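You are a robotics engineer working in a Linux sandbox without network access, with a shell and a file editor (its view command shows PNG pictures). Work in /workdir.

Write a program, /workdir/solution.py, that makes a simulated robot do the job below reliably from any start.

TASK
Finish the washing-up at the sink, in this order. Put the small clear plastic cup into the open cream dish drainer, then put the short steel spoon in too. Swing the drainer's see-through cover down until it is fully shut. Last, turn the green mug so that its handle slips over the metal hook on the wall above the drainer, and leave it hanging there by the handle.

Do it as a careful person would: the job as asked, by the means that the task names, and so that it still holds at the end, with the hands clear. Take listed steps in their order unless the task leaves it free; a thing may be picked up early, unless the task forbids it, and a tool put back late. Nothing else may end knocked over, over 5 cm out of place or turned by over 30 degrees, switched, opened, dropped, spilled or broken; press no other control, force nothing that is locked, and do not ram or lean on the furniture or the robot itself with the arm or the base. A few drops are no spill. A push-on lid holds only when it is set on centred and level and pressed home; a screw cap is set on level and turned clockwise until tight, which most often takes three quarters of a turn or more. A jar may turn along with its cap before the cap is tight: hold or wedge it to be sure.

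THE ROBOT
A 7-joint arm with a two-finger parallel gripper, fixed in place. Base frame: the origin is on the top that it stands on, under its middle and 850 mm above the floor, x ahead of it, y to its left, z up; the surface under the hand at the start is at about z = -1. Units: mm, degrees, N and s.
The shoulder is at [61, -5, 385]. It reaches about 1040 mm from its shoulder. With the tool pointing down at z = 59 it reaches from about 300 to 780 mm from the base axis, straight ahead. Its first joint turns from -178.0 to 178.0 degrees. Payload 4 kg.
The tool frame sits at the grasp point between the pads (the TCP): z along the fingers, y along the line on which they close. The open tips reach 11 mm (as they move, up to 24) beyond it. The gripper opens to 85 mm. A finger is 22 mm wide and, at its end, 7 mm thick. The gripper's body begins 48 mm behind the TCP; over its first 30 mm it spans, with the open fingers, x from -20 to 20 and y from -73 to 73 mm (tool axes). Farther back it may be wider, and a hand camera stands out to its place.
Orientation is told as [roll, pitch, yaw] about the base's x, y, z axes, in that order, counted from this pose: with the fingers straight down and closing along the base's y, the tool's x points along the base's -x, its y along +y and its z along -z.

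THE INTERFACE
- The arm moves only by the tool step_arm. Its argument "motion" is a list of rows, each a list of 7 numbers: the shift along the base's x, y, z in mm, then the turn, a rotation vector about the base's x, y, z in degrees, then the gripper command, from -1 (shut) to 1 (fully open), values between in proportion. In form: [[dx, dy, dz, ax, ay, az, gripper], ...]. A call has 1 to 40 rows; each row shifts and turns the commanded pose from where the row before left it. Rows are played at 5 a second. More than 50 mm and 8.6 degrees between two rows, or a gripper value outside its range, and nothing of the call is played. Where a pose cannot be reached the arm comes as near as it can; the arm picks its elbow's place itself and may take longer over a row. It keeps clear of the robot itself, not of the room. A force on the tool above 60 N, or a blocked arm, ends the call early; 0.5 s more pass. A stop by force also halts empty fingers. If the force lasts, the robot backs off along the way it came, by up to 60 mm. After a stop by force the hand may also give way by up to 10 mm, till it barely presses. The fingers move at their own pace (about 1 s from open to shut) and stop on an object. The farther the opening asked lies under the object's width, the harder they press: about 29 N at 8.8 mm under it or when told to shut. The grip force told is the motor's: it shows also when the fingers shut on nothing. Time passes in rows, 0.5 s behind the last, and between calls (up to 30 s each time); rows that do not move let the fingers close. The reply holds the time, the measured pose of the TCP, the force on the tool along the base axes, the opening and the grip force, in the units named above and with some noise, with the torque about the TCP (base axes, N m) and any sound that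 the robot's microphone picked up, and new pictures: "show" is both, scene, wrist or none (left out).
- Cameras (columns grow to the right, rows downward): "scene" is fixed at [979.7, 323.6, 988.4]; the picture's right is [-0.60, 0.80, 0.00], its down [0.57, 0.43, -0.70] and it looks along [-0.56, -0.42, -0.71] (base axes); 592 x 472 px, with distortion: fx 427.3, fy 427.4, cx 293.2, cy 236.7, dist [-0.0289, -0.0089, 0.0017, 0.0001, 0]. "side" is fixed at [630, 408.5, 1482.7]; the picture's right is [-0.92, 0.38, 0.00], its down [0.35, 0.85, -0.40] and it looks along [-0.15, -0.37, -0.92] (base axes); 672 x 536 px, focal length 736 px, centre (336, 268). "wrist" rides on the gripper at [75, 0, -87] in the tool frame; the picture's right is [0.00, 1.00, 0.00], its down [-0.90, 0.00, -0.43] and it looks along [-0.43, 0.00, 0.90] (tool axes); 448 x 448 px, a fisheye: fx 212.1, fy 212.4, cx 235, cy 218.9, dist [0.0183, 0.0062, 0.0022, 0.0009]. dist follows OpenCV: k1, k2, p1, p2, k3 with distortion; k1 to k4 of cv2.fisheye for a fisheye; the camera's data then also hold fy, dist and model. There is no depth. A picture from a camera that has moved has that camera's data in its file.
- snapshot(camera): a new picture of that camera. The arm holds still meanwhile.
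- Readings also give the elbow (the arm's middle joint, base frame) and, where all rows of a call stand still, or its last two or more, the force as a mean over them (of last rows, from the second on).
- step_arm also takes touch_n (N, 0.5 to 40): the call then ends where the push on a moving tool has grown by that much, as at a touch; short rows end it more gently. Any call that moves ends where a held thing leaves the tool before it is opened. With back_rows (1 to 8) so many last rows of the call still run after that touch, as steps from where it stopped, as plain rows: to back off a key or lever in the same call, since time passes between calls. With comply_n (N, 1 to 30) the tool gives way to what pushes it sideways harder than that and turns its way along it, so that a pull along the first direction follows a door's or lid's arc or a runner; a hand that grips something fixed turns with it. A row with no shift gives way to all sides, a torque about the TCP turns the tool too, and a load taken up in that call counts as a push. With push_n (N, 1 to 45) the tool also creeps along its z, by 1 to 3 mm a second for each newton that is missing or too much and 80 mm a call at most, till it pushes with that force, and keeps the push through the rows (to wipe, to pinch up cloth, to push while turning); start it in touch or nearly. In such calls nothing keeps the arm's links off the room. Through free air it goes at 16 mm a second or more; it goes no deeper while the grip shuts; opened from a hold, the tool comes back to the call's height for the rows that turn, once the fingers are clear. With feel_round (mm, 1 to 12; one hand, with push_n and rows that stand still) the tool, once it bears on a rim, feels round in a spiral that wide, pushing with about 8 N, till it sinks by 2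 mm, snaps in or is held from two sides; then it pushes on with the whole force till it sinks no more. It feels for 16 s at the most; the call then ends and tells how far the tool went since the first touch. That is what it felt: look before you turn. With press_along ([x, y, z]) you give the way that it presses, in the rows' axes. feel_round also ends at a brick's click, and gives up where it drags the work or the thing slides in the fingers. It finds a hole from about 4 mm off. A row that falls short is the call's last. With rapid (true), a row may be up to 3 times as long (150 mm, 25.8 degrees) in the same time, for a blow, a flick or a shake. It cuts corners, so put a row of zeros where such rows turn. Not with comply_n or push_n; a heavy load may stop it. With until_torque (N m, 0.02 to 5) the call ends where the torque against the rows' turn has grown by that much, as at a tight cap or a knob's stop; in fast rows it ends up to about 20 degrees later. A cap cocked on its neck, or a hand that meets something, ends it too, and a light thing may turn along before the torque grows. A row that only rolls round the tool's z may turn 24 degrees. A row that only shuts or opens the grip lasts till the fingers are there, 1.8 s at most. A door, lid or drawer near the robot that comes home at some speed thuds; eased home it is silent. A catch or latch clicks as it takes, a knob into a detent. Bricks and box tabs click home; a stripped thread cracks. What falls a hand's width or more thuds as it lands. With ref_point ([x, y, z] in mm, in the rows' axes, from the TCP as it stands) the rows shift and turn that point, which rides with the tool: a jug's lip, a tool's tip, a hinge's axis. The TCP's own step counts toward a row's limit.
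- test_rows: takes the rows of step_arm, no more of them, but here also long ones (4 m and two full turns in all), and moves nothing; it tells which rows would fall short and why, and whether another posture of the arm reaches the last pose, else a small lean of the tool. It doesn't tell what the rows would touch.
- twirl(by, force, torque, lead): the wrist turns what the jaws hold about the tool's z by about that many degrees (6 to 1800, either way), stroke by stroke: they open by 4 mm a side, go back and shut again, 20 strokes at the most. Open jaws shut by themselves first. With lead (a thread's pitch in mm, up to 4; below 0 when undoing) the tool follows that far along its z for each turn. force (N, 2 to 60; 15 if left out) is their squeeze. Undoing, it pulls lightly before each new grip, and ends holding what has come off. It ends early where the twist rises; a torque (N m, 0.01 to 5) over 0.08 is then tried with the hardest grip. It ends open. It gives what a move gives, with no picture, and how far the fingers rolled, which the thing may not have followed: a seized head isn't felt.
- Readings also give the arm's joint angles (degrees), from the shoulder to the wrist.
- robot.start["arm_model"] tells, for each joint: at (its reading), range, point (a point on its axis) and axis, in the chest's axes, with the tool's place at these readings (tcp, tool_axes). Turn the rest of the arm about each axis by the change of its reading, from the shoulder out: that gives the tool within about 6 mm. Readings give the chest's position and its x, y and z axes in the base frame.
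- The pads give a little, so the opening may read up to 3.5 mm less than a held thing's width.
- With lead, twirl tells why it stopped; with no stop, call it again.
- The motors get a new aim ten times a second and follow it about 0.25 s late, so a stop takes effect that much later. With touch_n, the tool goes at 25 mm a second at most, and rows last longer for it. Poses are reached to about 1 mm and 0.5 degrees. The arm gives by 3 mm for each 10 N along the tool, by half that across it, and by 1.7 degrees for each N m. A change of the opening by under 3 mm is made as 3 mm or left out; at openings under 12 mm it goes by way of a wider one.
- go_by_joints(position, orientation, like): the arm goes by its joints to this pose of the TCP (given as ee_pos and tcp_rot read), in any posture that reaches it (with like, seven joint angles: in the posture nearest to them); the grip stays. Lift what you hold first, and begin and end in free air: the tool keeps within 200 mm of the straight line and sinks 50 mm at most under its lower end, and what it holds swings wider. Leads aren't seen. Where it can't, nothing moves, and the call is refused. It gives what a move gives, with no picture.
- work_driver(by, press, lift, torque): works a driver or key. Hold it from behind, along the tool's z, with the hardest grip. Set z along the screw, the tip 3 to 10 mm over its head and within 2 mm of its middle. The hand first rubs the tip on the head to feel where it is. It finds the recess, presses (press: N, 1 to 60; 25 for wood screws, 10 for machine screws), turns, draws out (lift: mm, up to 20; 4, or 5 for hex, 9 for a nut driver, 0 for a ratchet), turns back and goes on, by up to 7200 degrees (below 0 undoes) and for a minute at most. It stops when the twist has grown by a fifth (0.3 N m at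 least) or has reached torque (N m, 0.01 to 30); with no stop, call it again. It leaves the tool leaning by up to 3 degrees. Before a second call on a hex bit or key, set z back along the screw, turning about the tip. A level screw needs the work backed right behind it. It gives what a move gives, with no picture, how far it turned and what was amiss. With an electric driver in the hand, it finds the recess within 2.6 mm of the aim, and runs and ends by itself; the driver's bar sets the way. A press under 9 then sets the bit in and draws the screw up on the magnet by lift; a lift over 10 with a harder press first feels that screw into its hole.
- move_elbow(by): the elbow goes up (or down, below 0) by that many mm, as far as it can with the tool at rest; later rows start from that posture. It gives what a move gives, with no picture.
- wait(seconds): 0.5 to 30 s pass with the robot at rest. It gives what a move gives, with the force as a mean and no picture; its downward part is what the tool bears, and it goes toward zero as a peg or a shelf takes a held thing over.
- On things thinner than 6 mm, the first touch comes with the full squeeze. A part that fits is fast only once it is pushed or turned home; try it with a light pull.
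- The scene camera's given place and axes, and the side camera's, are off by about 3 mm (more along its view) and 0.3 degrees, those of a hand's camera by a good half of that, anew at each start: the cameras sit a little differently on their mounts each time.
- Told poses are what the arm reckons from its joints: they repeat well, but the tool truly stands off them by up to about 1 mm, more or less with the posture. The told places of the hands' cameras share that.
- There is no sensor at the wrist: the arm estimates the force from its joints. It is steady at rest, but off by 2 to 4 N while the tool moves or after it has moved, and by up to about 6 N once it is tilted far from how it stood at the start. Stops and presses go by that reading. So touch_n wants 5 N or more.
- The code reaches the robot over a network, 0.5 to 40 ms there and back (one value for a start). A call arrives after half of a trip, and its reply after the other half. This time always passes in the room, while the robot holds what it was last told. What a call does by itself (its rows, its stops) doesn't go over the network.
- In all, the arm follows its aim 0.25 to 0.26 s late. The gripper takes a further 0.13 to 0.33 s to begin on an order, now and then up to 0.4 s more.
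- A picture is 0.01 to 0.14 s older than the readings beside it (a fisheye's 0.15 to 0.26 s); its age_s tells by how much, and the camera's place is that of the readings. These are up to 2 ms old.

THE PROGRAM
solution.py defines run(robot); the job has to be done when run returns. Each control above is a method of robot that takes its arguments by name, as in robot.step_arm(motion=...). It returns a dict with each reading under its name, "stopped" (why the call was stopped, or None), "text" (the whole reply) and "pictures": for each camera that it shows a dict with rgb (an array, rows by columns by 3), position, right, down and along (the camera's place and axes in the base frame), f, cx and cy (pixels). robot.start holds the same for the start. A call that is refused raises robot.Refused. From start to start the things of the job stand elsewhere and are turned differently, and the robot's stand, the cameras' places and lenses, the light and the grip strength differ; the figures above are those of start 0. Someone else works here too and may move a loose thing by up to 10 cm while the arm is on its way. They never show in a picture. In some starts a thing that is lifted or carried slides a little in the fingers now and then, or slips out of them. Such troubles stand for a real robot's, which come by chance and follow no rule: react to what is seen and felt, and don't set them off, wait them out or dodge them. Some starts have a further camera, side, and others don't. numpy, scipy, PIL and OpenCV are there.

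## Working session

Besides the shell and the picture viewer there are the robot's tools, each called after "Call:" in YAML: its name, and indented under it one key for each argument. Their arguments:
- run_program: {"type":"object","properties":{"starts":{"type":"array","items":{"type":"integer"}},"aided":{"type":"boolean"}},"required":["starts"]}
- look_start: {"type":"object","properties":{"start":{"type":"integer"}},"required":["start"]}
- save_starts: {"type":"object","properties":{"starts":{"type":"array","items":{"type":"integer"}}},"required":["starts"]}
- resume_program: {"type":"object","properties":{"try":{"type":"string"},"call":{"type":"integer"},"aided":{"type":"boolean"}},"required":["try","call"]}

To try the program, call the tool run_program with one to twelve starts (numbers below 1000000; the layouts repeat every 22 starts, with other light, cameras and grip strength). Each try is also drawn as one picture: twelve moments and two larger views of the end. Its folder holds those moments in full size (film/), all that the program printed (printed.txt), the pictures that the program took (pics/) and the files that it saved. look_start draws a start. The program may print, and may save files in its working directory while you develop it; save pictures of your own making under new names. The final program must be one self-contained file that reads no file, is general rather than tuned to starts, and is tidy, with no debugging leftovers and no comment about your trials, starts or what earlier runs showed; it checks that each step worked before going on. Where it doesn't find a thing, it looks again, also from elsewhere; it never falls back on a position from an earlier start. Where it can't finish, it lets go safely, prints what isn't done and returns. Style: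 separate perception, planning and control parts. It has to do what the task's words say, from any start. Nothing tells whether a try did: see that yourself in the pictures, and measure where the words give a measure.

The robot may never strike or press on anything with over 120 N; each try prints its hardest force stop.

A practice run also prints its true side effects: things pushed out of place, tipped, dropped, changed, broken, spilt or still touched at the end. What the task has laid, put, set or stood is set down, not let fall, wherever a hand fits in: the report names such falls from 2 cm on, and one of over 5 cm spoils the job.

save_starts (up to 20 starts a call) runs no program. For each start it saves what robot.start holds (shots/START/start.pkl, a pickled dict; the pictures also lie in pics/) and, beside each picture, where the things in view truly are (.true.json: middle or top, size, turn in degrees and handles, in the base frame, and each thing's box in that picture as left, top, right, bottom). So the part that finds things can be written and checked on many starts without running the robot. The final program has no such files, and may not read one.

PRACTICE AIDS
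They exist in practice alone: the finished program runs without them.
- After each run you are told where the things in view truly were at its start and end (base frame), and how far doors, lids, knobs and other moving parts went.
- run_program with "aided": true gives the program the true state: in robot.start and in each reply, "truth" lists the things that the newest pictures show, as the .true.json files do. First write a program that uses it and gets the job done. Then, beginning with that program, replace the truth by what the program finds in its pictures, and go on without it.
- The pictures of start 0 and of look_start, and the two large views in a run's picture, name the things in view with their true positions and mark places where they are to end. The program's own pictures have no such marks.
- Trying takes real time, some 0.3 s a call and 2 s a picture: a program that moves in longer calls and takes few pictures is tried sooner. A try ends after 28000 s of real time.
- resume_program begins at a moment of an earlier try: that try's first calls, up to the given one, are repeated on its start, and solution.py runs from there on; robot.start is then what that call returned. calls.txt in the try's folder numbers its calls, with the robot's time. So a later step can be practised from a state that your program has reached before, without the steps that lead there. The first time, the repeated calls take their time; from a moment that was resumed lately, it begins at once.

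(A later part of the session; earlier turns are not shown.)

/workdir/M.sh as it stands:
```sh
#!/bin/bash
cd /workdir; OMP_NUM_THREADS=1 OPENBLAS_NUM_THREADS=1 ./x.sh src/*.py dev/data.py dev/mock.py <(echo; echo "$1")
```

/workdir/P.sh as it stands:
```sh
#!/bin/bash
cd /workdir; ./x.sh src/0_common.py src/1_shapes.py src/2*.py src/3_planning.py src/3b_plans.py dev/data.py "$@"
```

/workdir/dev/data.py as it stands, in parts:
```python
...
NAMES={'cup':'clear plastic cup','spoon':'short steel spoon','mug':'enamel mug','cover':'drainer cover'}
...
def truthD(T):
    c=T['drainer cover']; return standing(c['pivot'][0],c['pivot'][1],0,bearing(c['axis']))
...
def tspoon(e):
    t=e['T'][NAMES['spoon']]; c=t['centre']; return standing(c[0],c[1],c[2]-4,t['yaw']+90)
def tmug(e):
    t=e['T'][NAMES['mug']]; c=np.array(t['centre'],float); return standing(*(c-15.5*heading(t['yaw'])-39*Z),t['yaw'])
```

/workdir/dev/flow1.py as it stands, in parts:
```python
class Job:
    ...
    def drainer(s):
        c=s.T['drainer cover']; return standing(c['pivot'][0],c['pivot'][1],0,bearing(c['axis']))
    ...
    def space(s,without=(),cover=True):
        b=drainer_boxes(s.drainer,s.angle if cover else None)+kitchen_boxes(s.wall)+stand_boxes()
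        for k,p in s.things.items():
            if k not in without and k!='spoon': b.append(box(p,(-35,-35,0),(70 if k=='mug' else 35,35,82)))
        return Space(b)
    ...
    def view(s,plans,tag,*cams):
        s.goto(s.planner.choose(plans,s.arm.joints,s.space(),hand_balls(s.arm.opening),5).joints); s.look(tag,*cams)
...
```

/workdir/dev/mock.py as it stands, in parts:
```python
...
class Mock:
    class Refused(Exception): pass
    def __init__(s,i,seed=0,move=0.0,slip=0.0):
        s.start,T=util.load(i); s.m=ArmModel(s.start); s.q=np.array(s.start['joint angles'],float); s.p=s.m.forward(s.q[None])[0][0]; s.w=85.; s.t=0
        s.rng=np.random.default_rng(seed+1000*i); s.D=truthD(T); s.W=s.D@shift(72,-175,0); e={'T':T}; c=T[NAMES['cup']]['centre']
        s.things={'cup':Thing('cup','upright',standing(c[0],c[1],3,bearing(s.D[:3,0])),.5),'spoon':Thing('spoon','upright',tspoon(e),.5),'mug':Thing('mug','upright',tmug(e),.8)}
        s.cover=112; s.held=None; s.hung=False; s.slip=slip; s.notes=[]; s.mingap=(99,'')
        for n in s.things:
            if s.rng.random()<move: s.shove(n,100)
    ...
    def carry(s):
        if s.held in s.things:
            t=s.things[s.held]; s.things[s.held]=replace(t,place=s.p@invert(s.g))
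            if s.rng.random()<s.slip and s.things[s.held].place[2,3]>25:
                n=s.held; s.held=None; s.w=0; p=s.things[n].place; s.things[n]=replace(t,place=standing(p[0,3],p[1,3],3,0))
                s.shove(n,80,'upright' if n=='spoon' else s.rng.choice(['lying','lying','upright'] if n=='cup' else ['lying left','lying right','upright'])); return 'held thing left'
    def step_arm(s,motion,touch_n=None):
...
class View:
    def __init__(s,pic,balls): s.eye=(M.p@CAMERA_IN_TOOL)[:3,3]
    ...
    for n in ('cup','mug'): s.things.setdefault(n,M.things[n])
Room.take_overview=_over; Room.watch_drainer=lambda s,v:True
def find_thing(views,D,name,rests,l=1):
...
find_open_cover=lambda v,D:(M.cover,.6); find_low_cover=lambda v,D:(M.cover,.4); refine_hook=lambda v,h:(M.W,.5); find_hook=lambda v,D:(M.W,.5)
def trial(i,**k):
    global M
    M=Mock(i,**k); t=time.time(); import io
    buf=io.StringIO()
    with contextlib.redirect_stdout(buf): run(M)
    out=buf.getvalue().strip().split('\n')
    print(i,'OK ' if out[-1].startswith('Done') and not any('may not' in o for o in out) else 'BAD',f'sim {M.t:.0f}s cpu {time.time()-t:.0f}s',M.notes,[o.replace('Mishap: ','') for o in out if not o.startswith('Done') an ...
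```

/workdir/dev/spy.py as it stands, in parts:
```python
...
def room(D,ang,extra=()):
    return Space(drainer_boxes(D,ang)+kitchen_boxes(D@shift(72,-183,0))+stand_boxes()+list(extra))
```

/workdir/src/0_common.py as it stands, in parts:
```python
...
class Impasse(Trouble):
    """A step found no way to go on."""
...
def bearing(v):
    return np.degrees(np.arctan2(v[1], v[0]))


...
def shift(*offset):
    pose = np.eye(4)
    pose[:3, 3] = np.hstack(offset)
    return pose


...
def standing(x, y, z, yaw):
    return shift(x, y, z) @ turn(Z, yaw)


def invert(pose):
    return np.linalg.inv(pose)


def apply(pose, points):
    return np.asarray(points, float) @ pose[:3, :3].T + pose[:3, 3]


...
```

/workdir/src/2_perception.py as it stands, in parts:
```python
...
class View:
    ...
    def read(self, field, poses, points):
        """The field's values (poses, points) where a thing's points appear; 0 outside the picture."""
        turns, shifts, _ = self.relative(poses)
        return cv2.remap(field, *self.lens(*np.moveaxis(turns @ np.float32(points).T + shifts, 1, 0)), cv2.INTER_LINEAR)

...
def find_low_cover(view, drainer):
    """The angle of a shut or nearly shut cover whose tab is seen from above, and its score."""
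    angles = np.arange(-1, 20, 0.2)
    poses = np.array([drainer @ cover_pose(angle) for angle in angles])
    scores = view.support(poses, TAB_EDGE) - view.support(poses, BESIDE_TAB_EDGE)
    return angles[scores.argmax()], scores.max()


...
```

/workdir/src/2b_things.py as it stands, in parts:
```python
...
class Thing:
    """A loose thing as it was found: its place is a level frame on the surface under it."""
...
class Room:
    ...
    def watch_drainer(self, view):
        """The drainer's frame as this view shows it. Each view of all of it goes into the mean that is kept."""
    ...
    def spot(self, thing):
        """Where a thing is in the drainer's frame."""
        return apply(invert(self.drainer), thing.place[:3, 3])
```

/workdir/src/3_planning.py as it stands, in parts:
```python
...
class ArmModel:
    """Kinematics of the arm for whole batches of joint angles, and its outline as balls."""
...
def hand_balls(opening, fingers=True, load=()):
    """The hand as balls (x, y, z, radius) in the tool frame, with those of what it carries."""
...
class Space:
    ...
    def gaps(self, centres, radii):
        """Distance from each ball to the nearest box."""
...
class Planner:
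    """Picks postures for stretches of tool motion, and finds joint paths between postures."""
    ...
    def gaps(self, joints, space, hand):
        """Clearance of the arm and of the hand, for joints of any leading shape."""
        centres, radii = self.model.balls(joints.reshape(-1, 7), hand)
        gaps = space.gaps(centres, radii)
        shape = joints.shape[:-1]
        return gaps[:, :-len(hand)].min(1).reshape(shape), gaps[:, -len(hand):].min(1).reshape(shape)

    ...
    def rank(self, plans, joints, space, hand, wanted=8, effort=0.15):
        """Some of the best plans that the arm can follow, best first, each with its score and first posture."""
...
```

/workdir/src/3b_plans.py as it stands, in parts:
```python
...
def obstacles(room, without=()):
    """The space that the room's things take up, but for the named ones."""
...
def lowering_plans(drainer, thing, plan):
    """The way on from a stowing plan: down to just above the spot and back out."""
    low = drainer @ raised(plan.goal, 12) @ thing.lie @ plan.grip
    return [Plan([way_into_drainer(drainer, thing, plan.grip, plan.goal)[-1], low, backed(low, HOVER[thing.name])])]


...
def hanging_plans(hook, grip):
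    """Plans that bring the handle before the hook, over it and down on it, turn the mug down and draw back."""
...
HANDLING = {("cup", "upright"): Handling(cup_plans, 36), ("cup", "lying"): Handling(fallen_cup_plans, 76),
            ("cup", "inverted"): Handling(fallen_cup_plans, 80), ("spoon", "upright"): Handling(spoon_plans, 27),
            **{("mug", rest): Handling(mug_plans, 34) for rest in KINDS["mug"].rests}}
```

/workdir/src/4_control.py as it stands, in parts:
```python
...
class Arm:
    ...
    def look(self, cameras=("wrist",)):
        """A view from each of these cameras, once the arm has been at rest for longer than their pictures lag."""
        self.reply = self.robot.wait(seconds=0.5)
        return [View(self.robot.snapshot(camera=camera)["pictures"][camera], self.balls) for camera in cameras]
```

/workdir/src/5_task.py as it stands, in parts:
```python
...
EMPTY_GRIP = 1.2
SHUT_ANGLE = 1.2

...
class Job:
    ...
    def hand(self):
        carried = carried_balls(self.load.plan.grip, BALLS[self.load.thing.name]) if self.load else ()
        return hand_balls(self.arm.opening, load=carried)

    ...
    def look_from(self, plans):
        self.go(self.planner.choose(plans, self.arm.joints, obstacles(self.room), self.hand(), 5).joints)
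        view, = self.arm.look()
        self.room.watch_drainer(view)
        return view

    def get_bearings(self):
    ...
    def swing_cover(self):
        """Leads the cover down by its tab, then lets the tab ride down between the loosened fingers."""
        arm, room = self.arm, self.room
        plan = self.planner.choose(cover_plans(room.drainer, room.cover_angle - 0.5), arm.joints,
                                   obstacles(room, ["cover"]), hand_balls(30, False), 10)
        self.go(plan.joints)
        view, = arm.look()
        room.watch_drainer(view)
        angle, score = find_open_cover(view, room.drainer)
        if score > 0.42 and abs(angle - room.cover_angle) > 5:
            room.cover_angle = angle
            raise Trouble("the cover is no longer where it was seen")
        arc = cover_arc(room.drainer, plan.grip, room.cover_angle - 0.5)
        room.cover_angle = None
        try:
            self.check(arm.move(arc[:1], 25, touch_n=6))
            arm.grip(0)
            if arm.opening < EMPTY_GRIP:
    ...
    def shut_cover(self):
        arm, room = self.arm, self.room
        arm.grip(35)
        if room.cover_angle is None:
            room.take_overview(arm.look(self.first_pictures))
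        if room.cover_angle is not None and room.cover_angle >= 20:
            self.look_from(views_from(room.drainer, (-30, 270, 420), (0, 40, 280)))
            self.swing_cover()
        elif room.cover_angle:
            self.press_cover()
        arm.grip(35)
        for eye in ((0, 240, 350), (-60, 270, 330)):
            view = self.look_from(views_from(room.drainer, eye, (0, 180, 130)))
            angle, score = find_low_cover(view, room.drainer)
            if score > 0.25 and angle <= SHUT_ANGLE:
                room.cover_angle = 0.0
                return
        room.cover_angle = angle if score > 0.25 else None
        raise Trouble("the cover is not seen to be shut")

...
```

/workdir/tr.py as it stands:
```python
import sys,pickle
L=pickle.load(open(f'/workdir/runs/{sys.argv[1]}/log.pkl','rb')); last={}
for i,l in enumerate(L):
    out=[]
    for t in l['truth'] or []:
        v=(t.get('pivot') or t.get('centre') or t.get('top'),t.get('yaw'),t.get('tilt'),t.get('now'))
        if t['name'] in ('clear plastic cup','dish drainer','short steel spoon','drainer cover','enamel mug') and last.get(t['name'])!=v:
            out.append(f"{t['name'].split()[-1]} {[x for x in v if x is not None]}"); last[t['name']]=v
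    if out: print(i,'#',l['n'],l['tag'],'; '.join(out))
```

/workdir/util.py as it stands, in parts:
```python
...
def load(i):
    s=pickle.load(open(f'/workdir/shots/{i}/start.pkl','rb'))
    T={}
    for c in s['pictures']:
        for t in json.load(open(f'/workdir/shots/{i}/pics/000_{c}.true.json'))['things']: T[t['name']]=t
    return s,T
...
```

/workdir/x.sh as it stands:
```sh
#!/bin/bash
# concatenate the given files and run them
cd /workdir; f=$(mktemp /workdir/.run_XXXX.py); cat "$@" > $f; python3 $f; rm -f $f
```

```bash
cd /workdir && ls runs/017_start9; grep -v "^  *find_\|^  *drainer" runs/017_start8/printed.txt | cut -c1-220 | sed -n '/hang_mug/,$p' | head -60; echo ======; cut -c1-220 runs/017_start15/printed.txt | awk '/shut_cover/{exit} {print}' | tail -32; for s in 8 9 15; do python3 tr.py 017_start$s | cut -c1-200 | head -40; done
```

```text
calls.pkl
calls.txt
film
film.png
log.pkl
pics
printed.txt
solution.py
# 71 t144 pic 9 hang_mug.look_at_hook.look_from w34.9
     mug_hangs False (0.0s)
# 75 t150 pic 10 hang_mug.measure_hook.look_at_hook.look_from w34.9
     refine_hook [634.9  71.    0.1] 45.3 0.47 (0.1s)
     refine_hook [632.   72.6   3.5] 45.3 0.43 (0.2s)
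# 80 t162 pic 11 hang_mug.take.locate.look_from w34.9
     choose_with_sequel score 289 pen 6 q [  38   65  -10   46 -159  -68  -84] grip [ 8.2 36.1 71.9] [ 0.2 -0.  -1. ]  (2.3s)
# 85 t174 pic 12 hang_mug.take w34.9
     track_thing upright 0.69 [256.4  68.4   3. ] yaw -72 (0.0s)
# 87 t178 step hang_mug.take D [292.8  70.7  75. ] F [-1.3, 1.9, 0.0] w 34.9 free
# 89 t181 step hang_mug.lift D [293.3  70.8 135.2] F [-0.4, 1.9, -2.0] w 0.0 ['stopped in row 5: the held thing left the tool; the commanded pose is now the me']
Mishap: the mug slipped out of the fingers
# 96 t192 pic 13 hang_mug.look_at_hook.look_from w20.0
     mug_hangs False (0.0s)
# 100 t198 pic 14 hang_mug.measure_hook.look_at_hook.look_from w20.0
     refine_hook [632.   72.7   0.5] 45.3 0.49 (0.1s)
     refine_hook [633.   72.3   1.8] 45.3 0.46 (0.2s)
# 106 t211 pic 15 hang_mug.take.locate.look_from w20.0
     choose_with_sequel score 289 pen 6 q [  38   65  -12   47 -158  -67  -79] grip [ 8.2 36.1 71.9] [ 0.2 -0.  -1. ]  (2.1s)
# 111 t224 pic 16 hang_mug.take w34.0
     track_thing upright 0.67 [259.6  66.3   3. ] yaw -62 (0.0s)
# 113 t227 step hang_mug.take D [295.1  76.3  74.6] F [-1.1, 2.4, -0.9] w 34.0 free
# 115 t230 step hang_mug.lift D [294.8  76.  135.5] F [-0.7, 2.0, -0.8] w 0.0 ['stopped in row 5: the held thing left the tool; the commanded pose is now the me']
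Mishap: the mug slipped out of the fingers
# 122 t241 pic 17 hang_mug.look_at_hook.look_from w20.0
     mug_hangs False (0.0s)
# 126 t248 pic 18 hang_mug.measure_hook.look_at_hook.look_from w20.0
     refine_hook [631.9  72.9   0.2] 45.3 0.49 (0.1s)
     refine_hook [632.8  72.4   0.7] 45.3 0.44 (0.2s)
# 131 t260 pic 19 hang_mug.take.locate.look_from w20.0
     choose_with_sequel score 280 pen 15 q [  45   66   -8   48 -150  -67   84] grip [16.1 33.4 71.5] [ 0.3 -0.2 -0.9]  (2.3s)
# 135 t268 pic 20 hang_mug.take w34.0
     track_thing upright 0.67 [264.1  64.3   3. ] yaw -52 (0.1s)
# 137 t271 step hang_mug.take D [300.8  72.4  74.3] F [0.3, 3.8, -1.1] w 34.0 free
     choose score 275 pen 5 q [ -33   26 -100   89 -111  -77    5] grip [16.1 33.4 71.5] [ 0.3 -0.2 -0.9] (22, 35) (0.2s)
# 145 t283 pic 21 hang_mug.present_mug w3.2
     choose score 291 pen 5 q [ -41   26 -106   93 -112  -70   12] grip [ 9.6 31.5 72.6] [ 0.2 -0.1 -1. ] (22, 35) (0.2s)
# 149 t289 step hang_mug.thread D [ 81.9 -97.2 577. ] F [-0.8, 3.5, -3.5] w 3.2 free
# 150 t291 step hang_mug.thread D [ 81.1 -97.3 539.7] F [0.5, 4.2, -3.3] w 3.2 free
# 151 t292 step hang_mug.thread D [ 81.7 -94.8 540.4] F [0.8, 5.5, -1.0] w 3.2 touched
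# 153 t298 step hang_mug D [ 52.9 -85.8 482.7] F [0.9, 8.6, 1.8] w 3.2 free
# 159 t313 pic 22 hang_mug.look_at_hook.look_from w28.0
     mug_hangs True (0.0s)
Done: cup and spoon are in the drainer, its cover is shut and the mug hangs on the hook.
end t 313.3 drainer [460.  152.6   0. ] 45.5
======
     find_thing mug upright 0.65 [277.3  55.5   3. ] yaw 95 (0.4s)
     find_thing cup upright 0.41 [223.  286.2   3. ] yaw 0 (0.1s)
# 6 t16 pic 0 put_in:cup.take.locate.look_from w85.0
     find_thing cup upright 0.51 [228.4 281.5   3. ] yaw 0 (0.1s)
     choose_with_sequel score 204 pen 33 q [72 58 21 66 -1 63 47] grip [-29.9  19.6  75.7] [-0.  -0.3 -1. ] goal [-108.   36.] -30 (6.4s)
# 10 t32 pic 1 put_in:cup.take w36.4
     track_thing upright 0.50 [230.5 282.7   3. ] yaw 0 (0.0s)
# 12 t35 step put_in:cup.take D [200.  301.5  79.1] F [-0.3, 1.4, 0.3] w 36.4 free
     choose score 214 pen 0 q [ 57  21  35 127   8  39  46]  (0.0s)
# 17 t47 step put_in:cup.set_down D [-124.8   67.5   96.1] F [1.6, 0.6, 1.0] w 7.3 touched
# 21 t52 pic 2 put_in:cup w36.0
     track_thing upright 0.50 [-111.4   39.3   18. ] yaw -30 (0.0s)
# 25 t56 pic 3 put_in:spoon.take.locate.look_from w36.0
     find_thing spoon upright 0.51 [ 92.5 310.5   3. ] yaw 90 (1.5s)
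     choose_with_sequel score 245 pen 0 q [ 88  57  58  99 -57  58 126] grip [ 2.  0. 24.] [ 0.  0. -1.] goal [-88. 122.] 25 (0.9s)
# 30 t69 pic 4 put_in:spoon.take w27.3
     track_thing upright 0.54 [ 92.8 310.8   3. ] yaw 90 (0.0s)
# 32 t73 step put_in:spoon.take D [ 92.8 312.7  36.7] F [0.4, -0.7, 0.0] w 27.3 free
# 33 t75 step put_in:spoon.take D [ 92.6 312.2  27.4] F [-0.1, -0.3, 0.1] w 26.9 touched
# 35 t77 step put_in:spoon.lift D [ 92.5 312.9  96.1] F [0.5, 0.5, 0.1] w 0.0 ['stopped in row 5: the held thing left the tool; the commanded pose is now the me']
Mishap: the spoon slipped out of the fingers
# 41 t83 pic 5 put_in:spoon.take.locate.look_from w19.9
     find_thing spoon upright 0.54 [ 99.8 313.2   3. ] yaw 89 (1.4s)
     choose_with_sequel score 254 pen 0 q [ 92  65  69  98 -66  68 129] grip [ 2.  0. 24.] [ 0.  0. -1.] goal [-88. 122.] 25 (0.7s)
# 46 t90 pic 6 put_in:spoon.take w26.9
     track_thing upright 0.54 [100.4 312.8   3. ] yaw 88 (0.0s)
# 48 t93 step put_in:spoon.take D [100.6 314.2  36.6] F [0.2, 1.6, 0.5] w 26.9 free
# 49 t95 step put_in:spoon.take D [100.6 314.8  26.9] F [1.2, 1.3, -0.4] w 26.9 touched
     choose score 245 pen 0 q [ 77  51  83 130 -62  61 113]  (0.0s)
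# 54 t106 step put_in:spoon.set_down D [-87.  122.9  43.5] F [0.7, 0.0, 0.9] w 14.7 touched
# 58 t110 pic 7 put_in:spoon w26.9
     track_thing upright 0.58 [-86.1 120.7  18. ] yaw 24 (0.0s)
0 # 5 put_in:cup.take.locate.look_from cup [[370.0, 489.0, 44.0], 99.0, 0]; drainer [[337.0, 141.0, 18.0], -45.0]; spoon [[302.0, 434.0, 7.0], 45.0, 4]; cover [[457.0, 148.0, 279.0], 112.0]; mug [[608
2 # 22 put_in:cup cup [[349.0, 94.0, 58.0], 102.0, 0]
5 # 43 put_in:spoon spoon [[308.0, 168.0, 21.0], -45.0, 4]
8 # 67 shut_cover.look_from cup [[347.0, 96.0, 58.0], 102.0, 0]; drainer [[334.0, 144.0, 18.0], -45.0]; spoon [[305.0, 170.0, 21.0], -45.0, 4]; cover [[454.0, 151.0, 279.0], -0.0]
13 # 96 hang_mug.look_at_hook.look_from mug [[612.0, 382.0, 42.0], -14.0, 0]
17 # 122 hang_mug.look_at_hook.look_from mug [[611.0, 384.0, 42.0], -7.0, 0]
21 # 145 hang_mug.present_mug mug [[557.0, 178.0, 541.0], -76.0, 54]
22 # 159 hang_mug.look_at_hook.look_from mug [[600.0, 101.0, 443.0], -5.0, 59]
0 # 5 put_in:cup.take.locate.look_from cup [[373.0, 516.0, 44.0], 123.0, 0]; drainer [[337.0, 141.0, 18.0], -45.0]; spoon [[302.0, 434.0, 7.0], 45.0, 4]; cover [[457.0, 148.0, 279.0], 112.0]; mug [[58
2 # 17 put_in:cup.take.locate.look_from cup [[452.0, 508.0, 44.0], 123.0, 0]
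4 # 33 put_in:cup.take.locate.look_from cup [[336.0, 74.0, 49.0], 57.0, 82]
10 # 65 put_in:spoon cup [[344.0, 79.0, 49.0], 77.0, 82]; spoon [[319.0, 178.0, 21.0], -10.0, 4]
13 # 88 shut_cover.look_from cup [[342.0, 83.0, 49.0], 76.0, 81]; drainer [[335.0, 144.0, 18.0], -45.0]; spoon [[318.0, 180.0, 21.0], -10.0, 4]; cover [[455.0, 151.0, 279.0], -0.0]
18 # 115 hang_mug.present_mug mug [[559.0, 186.0, 543.0], -71.0, 50]
19 # 129 hang_mug.look_at_hook.look_from mug [[600.0, 100.0, 443.0], -4.0, 52]
0 # 6 put_in:cup.take.locate.look_from cup [[455.0, 474.0, 44.0], -66.0, 0]; drainer [[372.0, 106.0, 18.0], -45.0]; spoon [[337.0, 398.0, 7.0], 45.0, 4]; cover [[492.0, 113.0, 279.0], 112.0]; mug [[64
2 # 21 put_in:cup cup [[385.0, 61.0, 58.0], -104.0, 0]
5 # 41 put_in:spoon.take.locate.look_from spoon [[341.0, 405.0, 7.0], 44.0, 4]
7 # 58 put_in:spoon spoon [[344.0, 137.0, 21.0], -20.0, 4]
10 # 82 shut_cover.look_from cup [[386.0, 61.0, 58.0], -104.0, 0]; drainer [[373.0, 106.0, 18.0], -45.0]; spoon [[345.0, 136.0, 21.0], -20.0, 4]; cover [[493.0, 112.0, 279.0], -0.0]
15 # 109 hang_mug.present_mug mug [[578.0, 165.0, 528.0], -173.0, 61]
16 # 117 hang_mug.present_mug mug [[578.0, 162.0, 530.0], -163.0, 60]
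17 # 125 hang_mug.present_mug mug [[582.0, 158.0, 530.0], -154.0, 60]
18 # 133 hang_mug.present_mug mug [[574.0, 163.0, 531.0], -153.0, 60]
19 # 142 hang_mug.present_mug mug [[583.0, 164.0, 530.0], -148.0, 59]
20 # 160 hang_mug.look_at_hook.look_from mug [[646.0, 364.0, 42.0], 141.0, 0]
24 # 187 hang_mug.present_mug mug [[597.0, 154.0, 533.0], -69.0, 52]
25 # 201 hang_mug.look_at_hook.look_from mug [[635.0, 67.0, 443.0], -11.0, 60]
```

```bash
cd /workdir && python3 - <<'E'
p='src/5_task.py'; s=open(p).read()
s=s.replace('''        view, = arm.look()
        room.watch_drainer(view)
        angle, score = find_open_cover(view, room.drainer)
''','''        view, = arm.look()
        angle, score = find_open_cover(view, room.watch_drainer(view))
''')
s=s.replace('''        view, = self.arm.look()
        self.room.watch_drainer(view)
        return view
''','''        view, = self.arm.look()
        view.drainer = self.room.watch_drainer(view)
        return view
''')
s=s.replace('''            angle, score = find_low_cover(view, room.drainer)
            if score > 0.25 and angle <= SHUT_ANGLE:''','''            angle, score = find_low_cover(view, view.drainer)
            if score > 0.18 and angle <= SHUT_ANGLE:''')
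s=s.replace("room.cover_angle = angle if score > 0.25 else None","room.cover_angle = angle if score > 0.18 else None")
s=s.replace("SHUT_ANGLE = 1.2","SHUT_ANGLE = 1.3")
open(p,'w').write(s)
p='dev/mock.py'; s=open(p).read()
s=s.replace("Room.watch_drainer=lambda s,v:True","Room.watch_drainer=lambda s,v:s.drainer")
open(p,'w').write(s)
E
(./M.sh 'for i in range(0,22,2): trial(i,seed=3,move=0.7,slip=0.02)' > /tmp/m0.txt &  ./M.sh 'for i in range(1,22,2): trial(i,seed=3,move=0.7,slip=0.02)' > /tmp/m1.txt; wait); cat /tmp/m0.txt /tmp/m1.txt | cut -c1-420
```

```text
0 BAD sim 9s cpu 5s ['cup moved [266. 175.   3.]', 'spoon moved [ 59. 326.   3.]', 'mug moved [262.   7.   3.]'] ['no clear way for the arm was found', 'no clear way for the arm was found', 'Stopped, as no clear way for the arm was found. Not done: putting the cup into the drainer, putting the spoon into the drainer, shutting the cover, hanging up the mug.']
2 BAD sim 205s cpu 23s ['cup moved [277. 284.   3.]', 'spoon moved [ 95. 355.   3.]', 'mug moved [234. 125.   3.]', 'cup lying [242. 230.   3.]', 'cup lying [-116.   93.   18.]', 'spoon upright [ 89. 378.   3.]', 'mug lying right [278.  93.   3.]'] ['no clear way for the arm was found', 'no clear way for the arm was found', 'Stopped, as no clear way for the arm was found. Not done: hanging up the mug.']
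4 BAD sim 259s cpu 39s ['cup moved [267. 341.   3.]', 'spoon moved [ 24. 321.   3.]', 'cup upright [298. 349.   3.]', 'cup lying [113. 317.   3.]', 'cup upright [138. 319.   3.]', 'spoon upright [-66.  87.  18.]', 'mug upright [237. 111.   3.]'] ['no clear way for the arm was found', 'no clear way for the arm was found', 'The cup went into the drainer, but may not have been set down properly: no clear way for the arm
6 BAD sim 178s cpu 21s ['cup moved [281. 289.   3.]', 'spoon moved [110. 354.   3.]', 'mug moved [276. 106.   3.]', 'cup upright [-63. 142.  18.]', 'cup lying [-100.   94.   18.]', 'spoon upright [-29. 119.  18.]'] ['no clear way for the arm was found', 'no clear way for the arm was found', 'The spoon went into the drainer, but may not have been set down properly: no clear way for the arm was found']
8 BAD sim 192s cpu 18s ['spoon moved [ 57. 347.   3.]', 'mug moved [291. -18.   3.]', 'cup lying [-57.  -1.  18.]', 'spoon upright [108. 352.   3.]'] ['no clear way for the arm was found', 'no clear way for the arm was found', 'The cup went into the drainer, but may not have been set down properly: no clear way for the arm was found', 'no clear way for the arm was found', 'no clear way for the arm was found', 'Stoppe
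10 BAD sim 271s cpu 25s ['cup moved [272. 292.   3.]', 'spoon moved [ 66. 376.   3.]', 'mug moved [232. 123.   3.]', 'cup upright [-119.   13.   18.]', 'spoon upright [ 91. 373.   3.]', 'spoon upright [-39. 123.  18.]'] ['the mug was not found', 'the mug was not found', 'Stopped, as the mug was not found. Not done: hanging up the mug.']
12 BAD sim 162s cpu 12s ['cup moved [250. 203.   3.]', 'spoon moved [ 53. 271.   3.]', 'mug moved [285.   3.   3.]'] ['no clear way for the arm was found', 'no clear way for the arm was found', 'Stopped, as no clear way for the arm was found. Not done: hanging up the mug.']
14 BAD sim 292s cpu 24s ['cup moved [305. 333.   3.]', 'cup lying [-38. 292.   3.]', 'cup upright [-72.   1.  18.]', 'mug upright [287. 184.   3.]'] ['the mug is not seen to hang on the hook', 'the mug was not found', 'the mug was not found', 'Stopped, as the mug was not found. Not done: hanging up the mug.']
16 BAD sim 213s cpu 20s ['cup moved [232. 250.   3.]', 'spoon moved [ 99. 359.   3.]', 'mug moved [249.   1.   3.]', 'cup lying [198. 292.   3.]', 'cup lying [-100.   10.   18.]', 'mug lying right [253.  51.   3.]'] ['no clear way for the arm was found', 'no clear way for the arm was found', 'Stopped, as no clear way for the arm was found. Not done: hanging up the mug.']
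18 BAD sim 258s cpu 23s ['cup moved [269. 285.   3.]', 'spoon moved [ 48. 266.   3.]', 'mug moved [253.  94.   3.]', 'cup lying [296. 245.   3.]', 'spoon upright [-31. 113.  18.]', 'spoon upright [-38. 150.  18.]'] ['the mug was not found', 'the mug was not found', 'Stopped, as the mug was not found. Not done: hanging up the mug.']
20 BAD sim 276s cpu 32s ['cup moved [207. 273.   3.]', 'spoon moved [ 60. 244.   3.]', 'cup upright [263. 330.   3.]', 'cup upright [-92. 137.  18.]', 'cup lying [-74.  83.  18.]'] ['no clear way for the arm was found', 'the mug was not found', 'Stopped, as the mug was not found. Not done: hanging up the mug.']
1 BAD sim 239s cpu 20s ['cup moved [284. 250.   3.]', 'spoon moved [144. 252.   3.]', 'mug moved [285.  10.   3.]'] ['no clear way for the arm was found', 'no clear way for the arm was found', 'The spoon went into the drainer, but may not have been set down properly: no clear way for the arm was found', 'the mug is not seen to hang on the hook', 'the mug was not found', 'the mug was not found', 'Stopped, as the mug w
3 OK  sim 139s cpu 14s ['cup moved [250. 344.   3.]', 'mug moved [279. 118.   3.]'] []
5 BAD sim 224s cpu 24s ['cup moved [194. 297.   3.]', 'spoon moved [ 54. 265.   3.]'] ['the mug was not found', 'the mug was not found', 'Stopped, as the mug was not found. Not done: hanging up the mug.']
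7 BAD sim 38s cpu 8s ['cup moved [219. 289.   3.]', 'spoon moved [125. 275.   3.]', 'mug moved [249.  26.   3.]', 'cup lying [-57. 131.  18.]'] ['no clear way for the arm was found', 'no clear way for the arm was found', 'The cup went into the drainer, but may not have been set down properly: no clear way for the arm was found', 'no clear way for the arm was found', 'no clear way for the arm was found', 'Stopped, as 
9 BAD sim 239s cpu 18s ['spoon moved [ 41. 307.   3.]', 'mug moved [298. 196.   3.]'] ['the mug is not seen to hang on the hook', 'the mug was not found', 'the mug was not found', 'Stopped, as the mug was not found. Not done: hanging up the mug.']
11 BAD sim 214s cpu 19s ['spoon moved [144. 250.   3.]', 'mug moved [250. 185.   3.]'] ['the mug was not found', 'the mug was not found', 'Stopped, as the mug was not found. Not done: hanging up the mug.']
13 BAD sim 176s cpu 18s ['mug moved [304.  87.   3.]', 'cup lying [-97.  65.  18.]', 'spoon upright [-48. 127.  18.]', 'spoon upright [-122.  157.   18.]'] ['no clear way for the arm was found', 'no clear way for the arm was found', 'The spoon went into the drainer, but may not have been set down properly: no clear way for the arm was found']
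15 BAD sim 57s cpu 10s ['cup moved [281. 283.   3.]', 'spoon moved [140. 248.   3.]', 'mug moved [259.  85.   3.]', 'cup lying [-72. -11.  18.]'] ['no clear way for the arm was found', 'no clear way for the arm was found', 'Stopped, as no clear way for the arm was found. Not done: putting the spoon into the drainer, shutting the cover, hanging up the mug.']
17 OK  sim 232s cpu 27s ['cup moved [207. 261.   3.]', 'mug moved [300.  96.   3.]', 'cup lying [231. 264.   3.]', 'cup upright [172. 266.   3.]', 'cup upright [225. 287.   3.]', 'spoon upright [117. 354.   3.]', 'spoon upright [-114.  126.   18.]'] []
19 BAD sim 181s cpu 16s ['cup moved [280. 347.   3.]', 'spoon upright [-15. 293.   3.]'] ['no clear way for the arm was found', 'no clear way for the arm was found', 'Stopped, as no clear way for the arm was found. Not done: hanging up the mug.']
21 BAD sim 67s cpu 13s ['cup moved [294. 252.   3.]', 'cup upright [210. 268.   3.]', 'cup lying [274. 229.   3.]'] ['no clear way for the arm was found', 'no clear way for the arm was found', 'Stopped, as no clear way for the arm was found. Not done: putting the spoon into the drainer, shutting the cover, hanging up the mug.']
```

```bash
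cd /workdir && cat > dev/feas.py <<'E'
import sys
def setup(i):
    s,T=util.load(i); D=truthD(T); e={'T':T}; c=T[NAMES['cup']]['centre']
    room=type('R',(),{})(); room.drainer=D; room.hook=D@shift(72,-175,0); room.cover_angle=112
    room.spot=lambda t:apply(invert(D),t.place[:3,3])
    room.things={'cup':Thing('cup','upright',standing(c[0],c[1],3,bearing(D[:3,0])),.5),'spoon':Thing('spoon','upright',tspoon(e),.5),'mug':Thing('mug','upright',tmug(e),.8)}
    return room,Planner(ArmModel(s)),np.array(s['joint angles'],float)
def handclear(plan,space,hand,n=None):
    poses=np.array(plan.poses[:n]); poses=np.concatenate([poses,(poses[1:]+poses[:-1])/2])
    c=hand[:,:3]@poses[:,:3,:3].transpose(0,2,1)+poses[:,None,:3,3]; return space.gaps(c,hand[:,3]).min()
def study(room,P,q,name):
    t=room.things[name]; H=HANDLING[name,t.rest]; plans=H.plans(room,t); space=obstacles(room,[name]); hand=hand_balls(H.opening)
    if not plans: return 'no plans'
    g2=np.array([handclear(p,space,hand,2) for p in plans]); g=np.array([handclear(p,space,hand) for p in plans])
    pick=P.rank([replace(p,poses=p.poses[:3]) for p in plans],q,space,hand,3)
    seq=(lambda p:hanging_plans(room.hook,p.grip)) if name=='mug' else (lambda p:lowering_plans(room.drainer,t,p))
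    full=P.rank(plans,q,space,hand,14); ok=sum(bool(P.rank(seq(p),p.end,space,hand,1)) for p in full)
    return f"{'ok ' if ok else 'BAD'} plans {len(plans)} pickclear {(g2>0).sum()} (best {g2.max():.0f}) allclear {(g>0).sum()} pick {len(pick)} full {len(full)} sequel {ok}"
def stowed(room,cup=True,spoon=False):
    if cup: room.things['cup']=Thing('cup','upright',room.drainer@standing(-110,40,18,0),.5)
    if spoon: room.things['spoon']=Thing('spoon','upright',room.drainer@standing(-88,122,18,25),.5); room.cover_angle=0
def put(room,name,rest,u,v,yaw,z=3): room.things[name]=Thing(name,rest,room.drainer@standing(u,v,z,yaw),.5)
def base(room): return apply(invert(room.drainer),np.zeros(3))[:2].round()
E
cat > dev/f1.py <<'E'
for i in (0,1,2,12):
    room,P,q=setup(i); stowed(room,True,True); print('layout',i,base(room))
    for u,v,yaw in ((285,3,90),(291,-18,-80),(247,-26,90),(249,1,-80),(240,-60,90),(300,60,90),(240,60,90),(240,160,-80),(290,200,90)):
        put(room,'mug','upright',u,v,yaw); print('  ',u,v,yaw,study(room,P,q,'mug'),flush=True)
E
time ./P.sh dev/feas.py dev/f1.py
```

```text
layout 0 [-478.  168.]
   285 3 90 ok  plans 238 pickclear 32 (best 31) allclear 27 pick 3 full 11 sequel 4
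   291 -18 -80 ok  plans 238 pickclear 42 (best 19) allclear 38 pick 3 full 14 sequel 12
   247 -26 90 ok  plans 238 pickclear 49 (best 21) allclear 49 pick 3 full 14 sequel 9
   249 1 -80 ok  plans 238 pickclear 54 (best 22) allclear 53 pick 3 full 14 sequel 14
   240 -60 90 ok  plans 238 pickclear 40 (best 19) allclear 40 pick 3 full 14 sequel 8
   300 60 90 ok  plans 238 pickclear 71 (best 39) allclear 68 pick 3 full 14 sequel 11
   240 60 90 ok  plans 238 pickclear 66 (best 23) allclear 64 pick 3 full 14 sequel 10
   240 160 -80 ok  plans 238 pickclear 75 (best 44) allclear 74 pick 3 full 14 sequel 14
   290 200 90 ok  plans 238 pickclear 145 (best 48) allclear 145 pick 3 full 14 sequel 13
layout 1 [-428.  218.]
   285 3 90 ok  plans 238 pickclear 32 (best 31) allclear 27 pick 3 full 14 sequel 9
   291 -18 -80 ok  plans 238 pickclear 42 (best 19) allclear 38 pick 3 full 14 sequel 14
   247 -26 90 ok  plans 238 pickclear 49 (best 21) allclear 49 pick 3 full 14 sequel 12
   249 1 -80 ok  plans 238 pickclear 54 (best 22) allclear 53 pick 3 full 14 sequel 14
   240 -60 90 ok  plans 238 pickclear 40 (best 19) allclear 40 pick 3 full 14 sequel 11
   300 60 90 ok  plans 238 pickclear 71 (best 39) allclear 68 pick 3 full 14 sequel 11
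   240 60 90 ok  plans 238 pickclear 66 (best 23) allclear 64 pick 3 full 14 sequel 7
   240 160 -80 ok  plans 238 pickclear 75 (best 44) allclear 74 pick 3 full 14 sequel 14
   290 200 90 ok  plans 238 pickclear 145 (best 48) allclear 145 pick 3 full 14 sequel 13
layout 2 [-428.  268.]
   285 3 90 ok  plans 238 pickclear 32 (best 31) allclear 27 pick 3 full 13 sequel 5
   291 -18 -80 ok  plans 238 pickclear 42 (best 19) allclear 38 pick 3 full 14 sequel 12
   247 -26 90 ok  plans 238 pickclear 49 (best 21) allclear 49 pick 3 full 14 sequel 12
   249 1 -80 ok  plans 238 pickclear 54 (best 22) allclear 53 pick 3 full 14 sequel 14
   240 -60 90 ok  plans 238 pickclear 40 (best 19) allclear 40 pick 3 full 14 sequel 10
   300 60 90 ok  plans 238 pickclear 71 (best 39) allclear 68 pick 3 full 14 sequel 10
   240 60 90 ok  plans 238 pickclear 66 (best 23) allclear 64 pick 3 full 14 sequel 7
   240 160 -80 ok  plans 238 pickclear 75 (best 44) allclear 74 pick 3 full 14 sequel 14
   290 200 90 ok  plans 238 pickclear 145 (best 48) allclear 145 pick 3 full 14 sequel 13
layout 12 [-428.  268.]
   285 3 90 ok  plans 238 pickclear 32 (best 31) allclear 27 pick 3 full 14 sequel 6
   291 -18 -80 ok  plans 238 pickclear 42 (best 19) allclear 38 pick 3 full 14 sequel 12
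   247 -26 90 ok  plans 238 pickclear 49 (best 21) allclear 49 pick 3 full 14 sequel 12
   249 1 -80 ok  plans 238 pickclear 54 (best 22) allclear 53 pick 3 full 14 sequel 14
   240 -60 90 ok  plans 238 pickclear 40 (best 19) allclear 40 pick 3 full 14 sequel 10
   300 60 90 ok  plans 238 pickclear 71 (best 39) allclear 68 pick 3 full 14 sequel 10
   240 60 90 ok  plans 238 pickclear 66 (best 23) allclear 64 pick 3 full 14 sequel 7
   240 160 -80 ok  plans 238 pickclear 75 (best 44) allclear 74 pick 3 full 14 sequel 14
   290 200 90 ok  plans 238 pickclear 145 (best 48) allclear 145 pick 3 full 14 sequel 13
real	1m1.014s
user	1m0.081s
sys	0m0.584s
```

```bash
cd /workdir && python3 - <<'E'
p='dev/mock.py'; s=open(p).read()
s=s.replace("""            if s.rng.random()<s.slip and s.things[s.held].place[2,3]>25:
                n=s.held; s.held=None; s.w=0; p=s.things[n].place; s.things[n]=replace(t,place=standing(p[0,3],p[1,3],3,0))
""","""            if s.rng.random()<s.slip and s.things[s.held].place[2,3]>25 and s.slips<s.most:
                s.slips+=1
                n=s.held; s.held=None; s.w=0; p=s.things[n].place; s.things[n]=replace(t,place=standing(p[0,3],p[1,3],3,0))
                if n=='mug' and p[2,3]>200: s.things[n]=replace(t,place=s.D@standing(s.rng.uniform(-100,260),290,3,0))
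""")
s=s.replace("def __init__(s,i,seed=0,move=0.0,slip=0.0):","def __init__(s,i,seed=0,move=0.0,slip=0.0,most=2):\n        s.slips=0; s.most=most")
s+='''
import traceback
def _imp(s,m):
    st=[f.name for f in traceback.extract_stack()[:-1] if f.name not in ('<module>','trial','run','<lambda>','persist','stow','<genexpr>')]
    Exception.__init__(s,'.'.join(st[-4:]))
Impasse.__init__=_imp
'''
s=s.replace("[o.replace('Mishap: ','') for o in out if not o.startswith('Done') and 'slipped' not in o]","[o.replace('Mishap: ','')[:60] for o in out if not o.startswith(('Done','Stopped')) and 'slipped' not in o]")
open(p,'w').write(s)
E
cat > MM.sh <<'E'
#!/bin/bash
# MM.sh 'kwargs' : mock on all layouts with both cores
cd /workdir; (./M.sh "for i in range(0,22,2): trial(i,$1)" > /tmp/m0.txt &  ./M.sh "for i in range(1,22,2): trial(i,$1)" > /tmp/m1.txt; wait); cat /tmp/m0.txt /tmp/m1.txt | sort -n | sed 's/  */ /g; s/\. / /g; s/\.\]/]/g' > /tmp/m.txt; echo "clean: $(grep -c '\[\]$' /tmp/m.txt)"; grep -v '\[\]$' /tmp/m.txt | cut -c1-400
E
chmod +x MM.sh; ./MM.sh 'seed=3,move=0.7'
```

```text
clean: 21
0 BAD sim 9s cpu 6s ['cup moved [266 175 3]', 'spoon moved [ 59 326 3]', 'mug moved [262 7 3]'] ['put_in.take.choose_with_sequel', 'put_in.take.choose_with_sequel']
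```

```bash
cd /workdir && cat > dev/f2.py <<'E'
for i in (0,2):
    room,P,q=setup(i); print('layout',i,base(room),room.spot(room.things['mug']))
    for u,v in ((266,175),(240,150),(240,200),(300,150),(305,200),(262,130),(100,255),(0,255),(-100,260),(60,380),(-200,280)):
        put(room,'cup','upright',u,v,0); print('  ',u,v,study(room,P,q,'cup'),flush=True)
E
time ./P.sh dev/feas.py dev/f2.py
```

```text
layout 0 [-478.  168.] [266.4  47.6   3. ]
   266 175 BAD plans 198 pickclear 105 (best 49) allclear 51 pick 3 full 3 sequel 0
   240 150 BAD plans 198 pickclear 72 (best 33) allclear 36 pick 3 full 3 sequel 0
   240 200 ok  plans 198 pickclear 134 (best 36) allclear 61 pick 3 full 4 sequel 1
   300 150 BAD plans 198 pickclear 120 (best 32) allclear 57 pick 3 full 2 sequel 0
   305 200 BAD plans 198 pickclear 174 (best 49) allclear 82 pick 3 full 2 sequel 0
   262 130 BAD plans 198 pickclear 63 (best 15) allclear 30 pick 3 full 1 sequel 0
   100 255 ok  plans 198 pickclear 114 (best 26) allclear 57 pick 3 full 12 sequel 6
   0 255 ok  plans 198 pickclear 114 (best 26) allclear 57 pick 3 full 12 sequel 6
   -100 260 ok  plans 198 pickclear 114 (best 31) allclear 57 pick 3 full 10 sequel 6
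   60 380 ok  plans 198 pickclear 198 (best 49) allclear 99 pick 3 full 14 sequel 5
   -200 280 ok  plans 198 pickclear 162 (best 49) allclear 77 pick 3 full 10 sequel 6
layout 2 [-428.  268.] [252.4  68.5   3. ]
   266 175 ok  plans 198 pickclear 133 (best 49) allclear 59 pick 3 full 4 sequel 1
   240 150 ok  plans 198 pickclear 90 (best 36) allclear 45 pick 3 full 5 sequel 1
   240 200 ok  plans 198 pickclear 134 (best 36) allclear 61 pick 3 full 5 sequel 1
   300 150 ok  plans 198 pickclear 134 (best 49) allclear 62 pick 3 full 4 sequel 1
   305 200 ok  plans 198 pickclear 174 (best 49) allclear 82 pick 3 full 4 sequel 1
   262 130 ok  plans 198 pickclear 90 (best 28) allclear 42 pick 3 full 3 sequel 1
   100 255 ok  plans 198 pickclear 114 (best 26) allclear 57 pick 3 full 10 sequel 6
   0 255 ok  plans 198 pickclear 114 (best 26) allclear 57 pick 3 full 11 sequel 6
   -100 260 ok  plans 198 pickclear 114 (best 31) allclear 57 pick 3 full 8 sequel 5
   60 380 ok  plans 198 pickclear 198 (best 49) allclear 99 pick 3 full 14 sequel 6
   -200 280 ok  plans 198 pickclear 76 (best 22) allclear 31 pick 3 full 6 sequel 3
real	1m24.496s
user	1m22.371s
sys	0m0.884s
```

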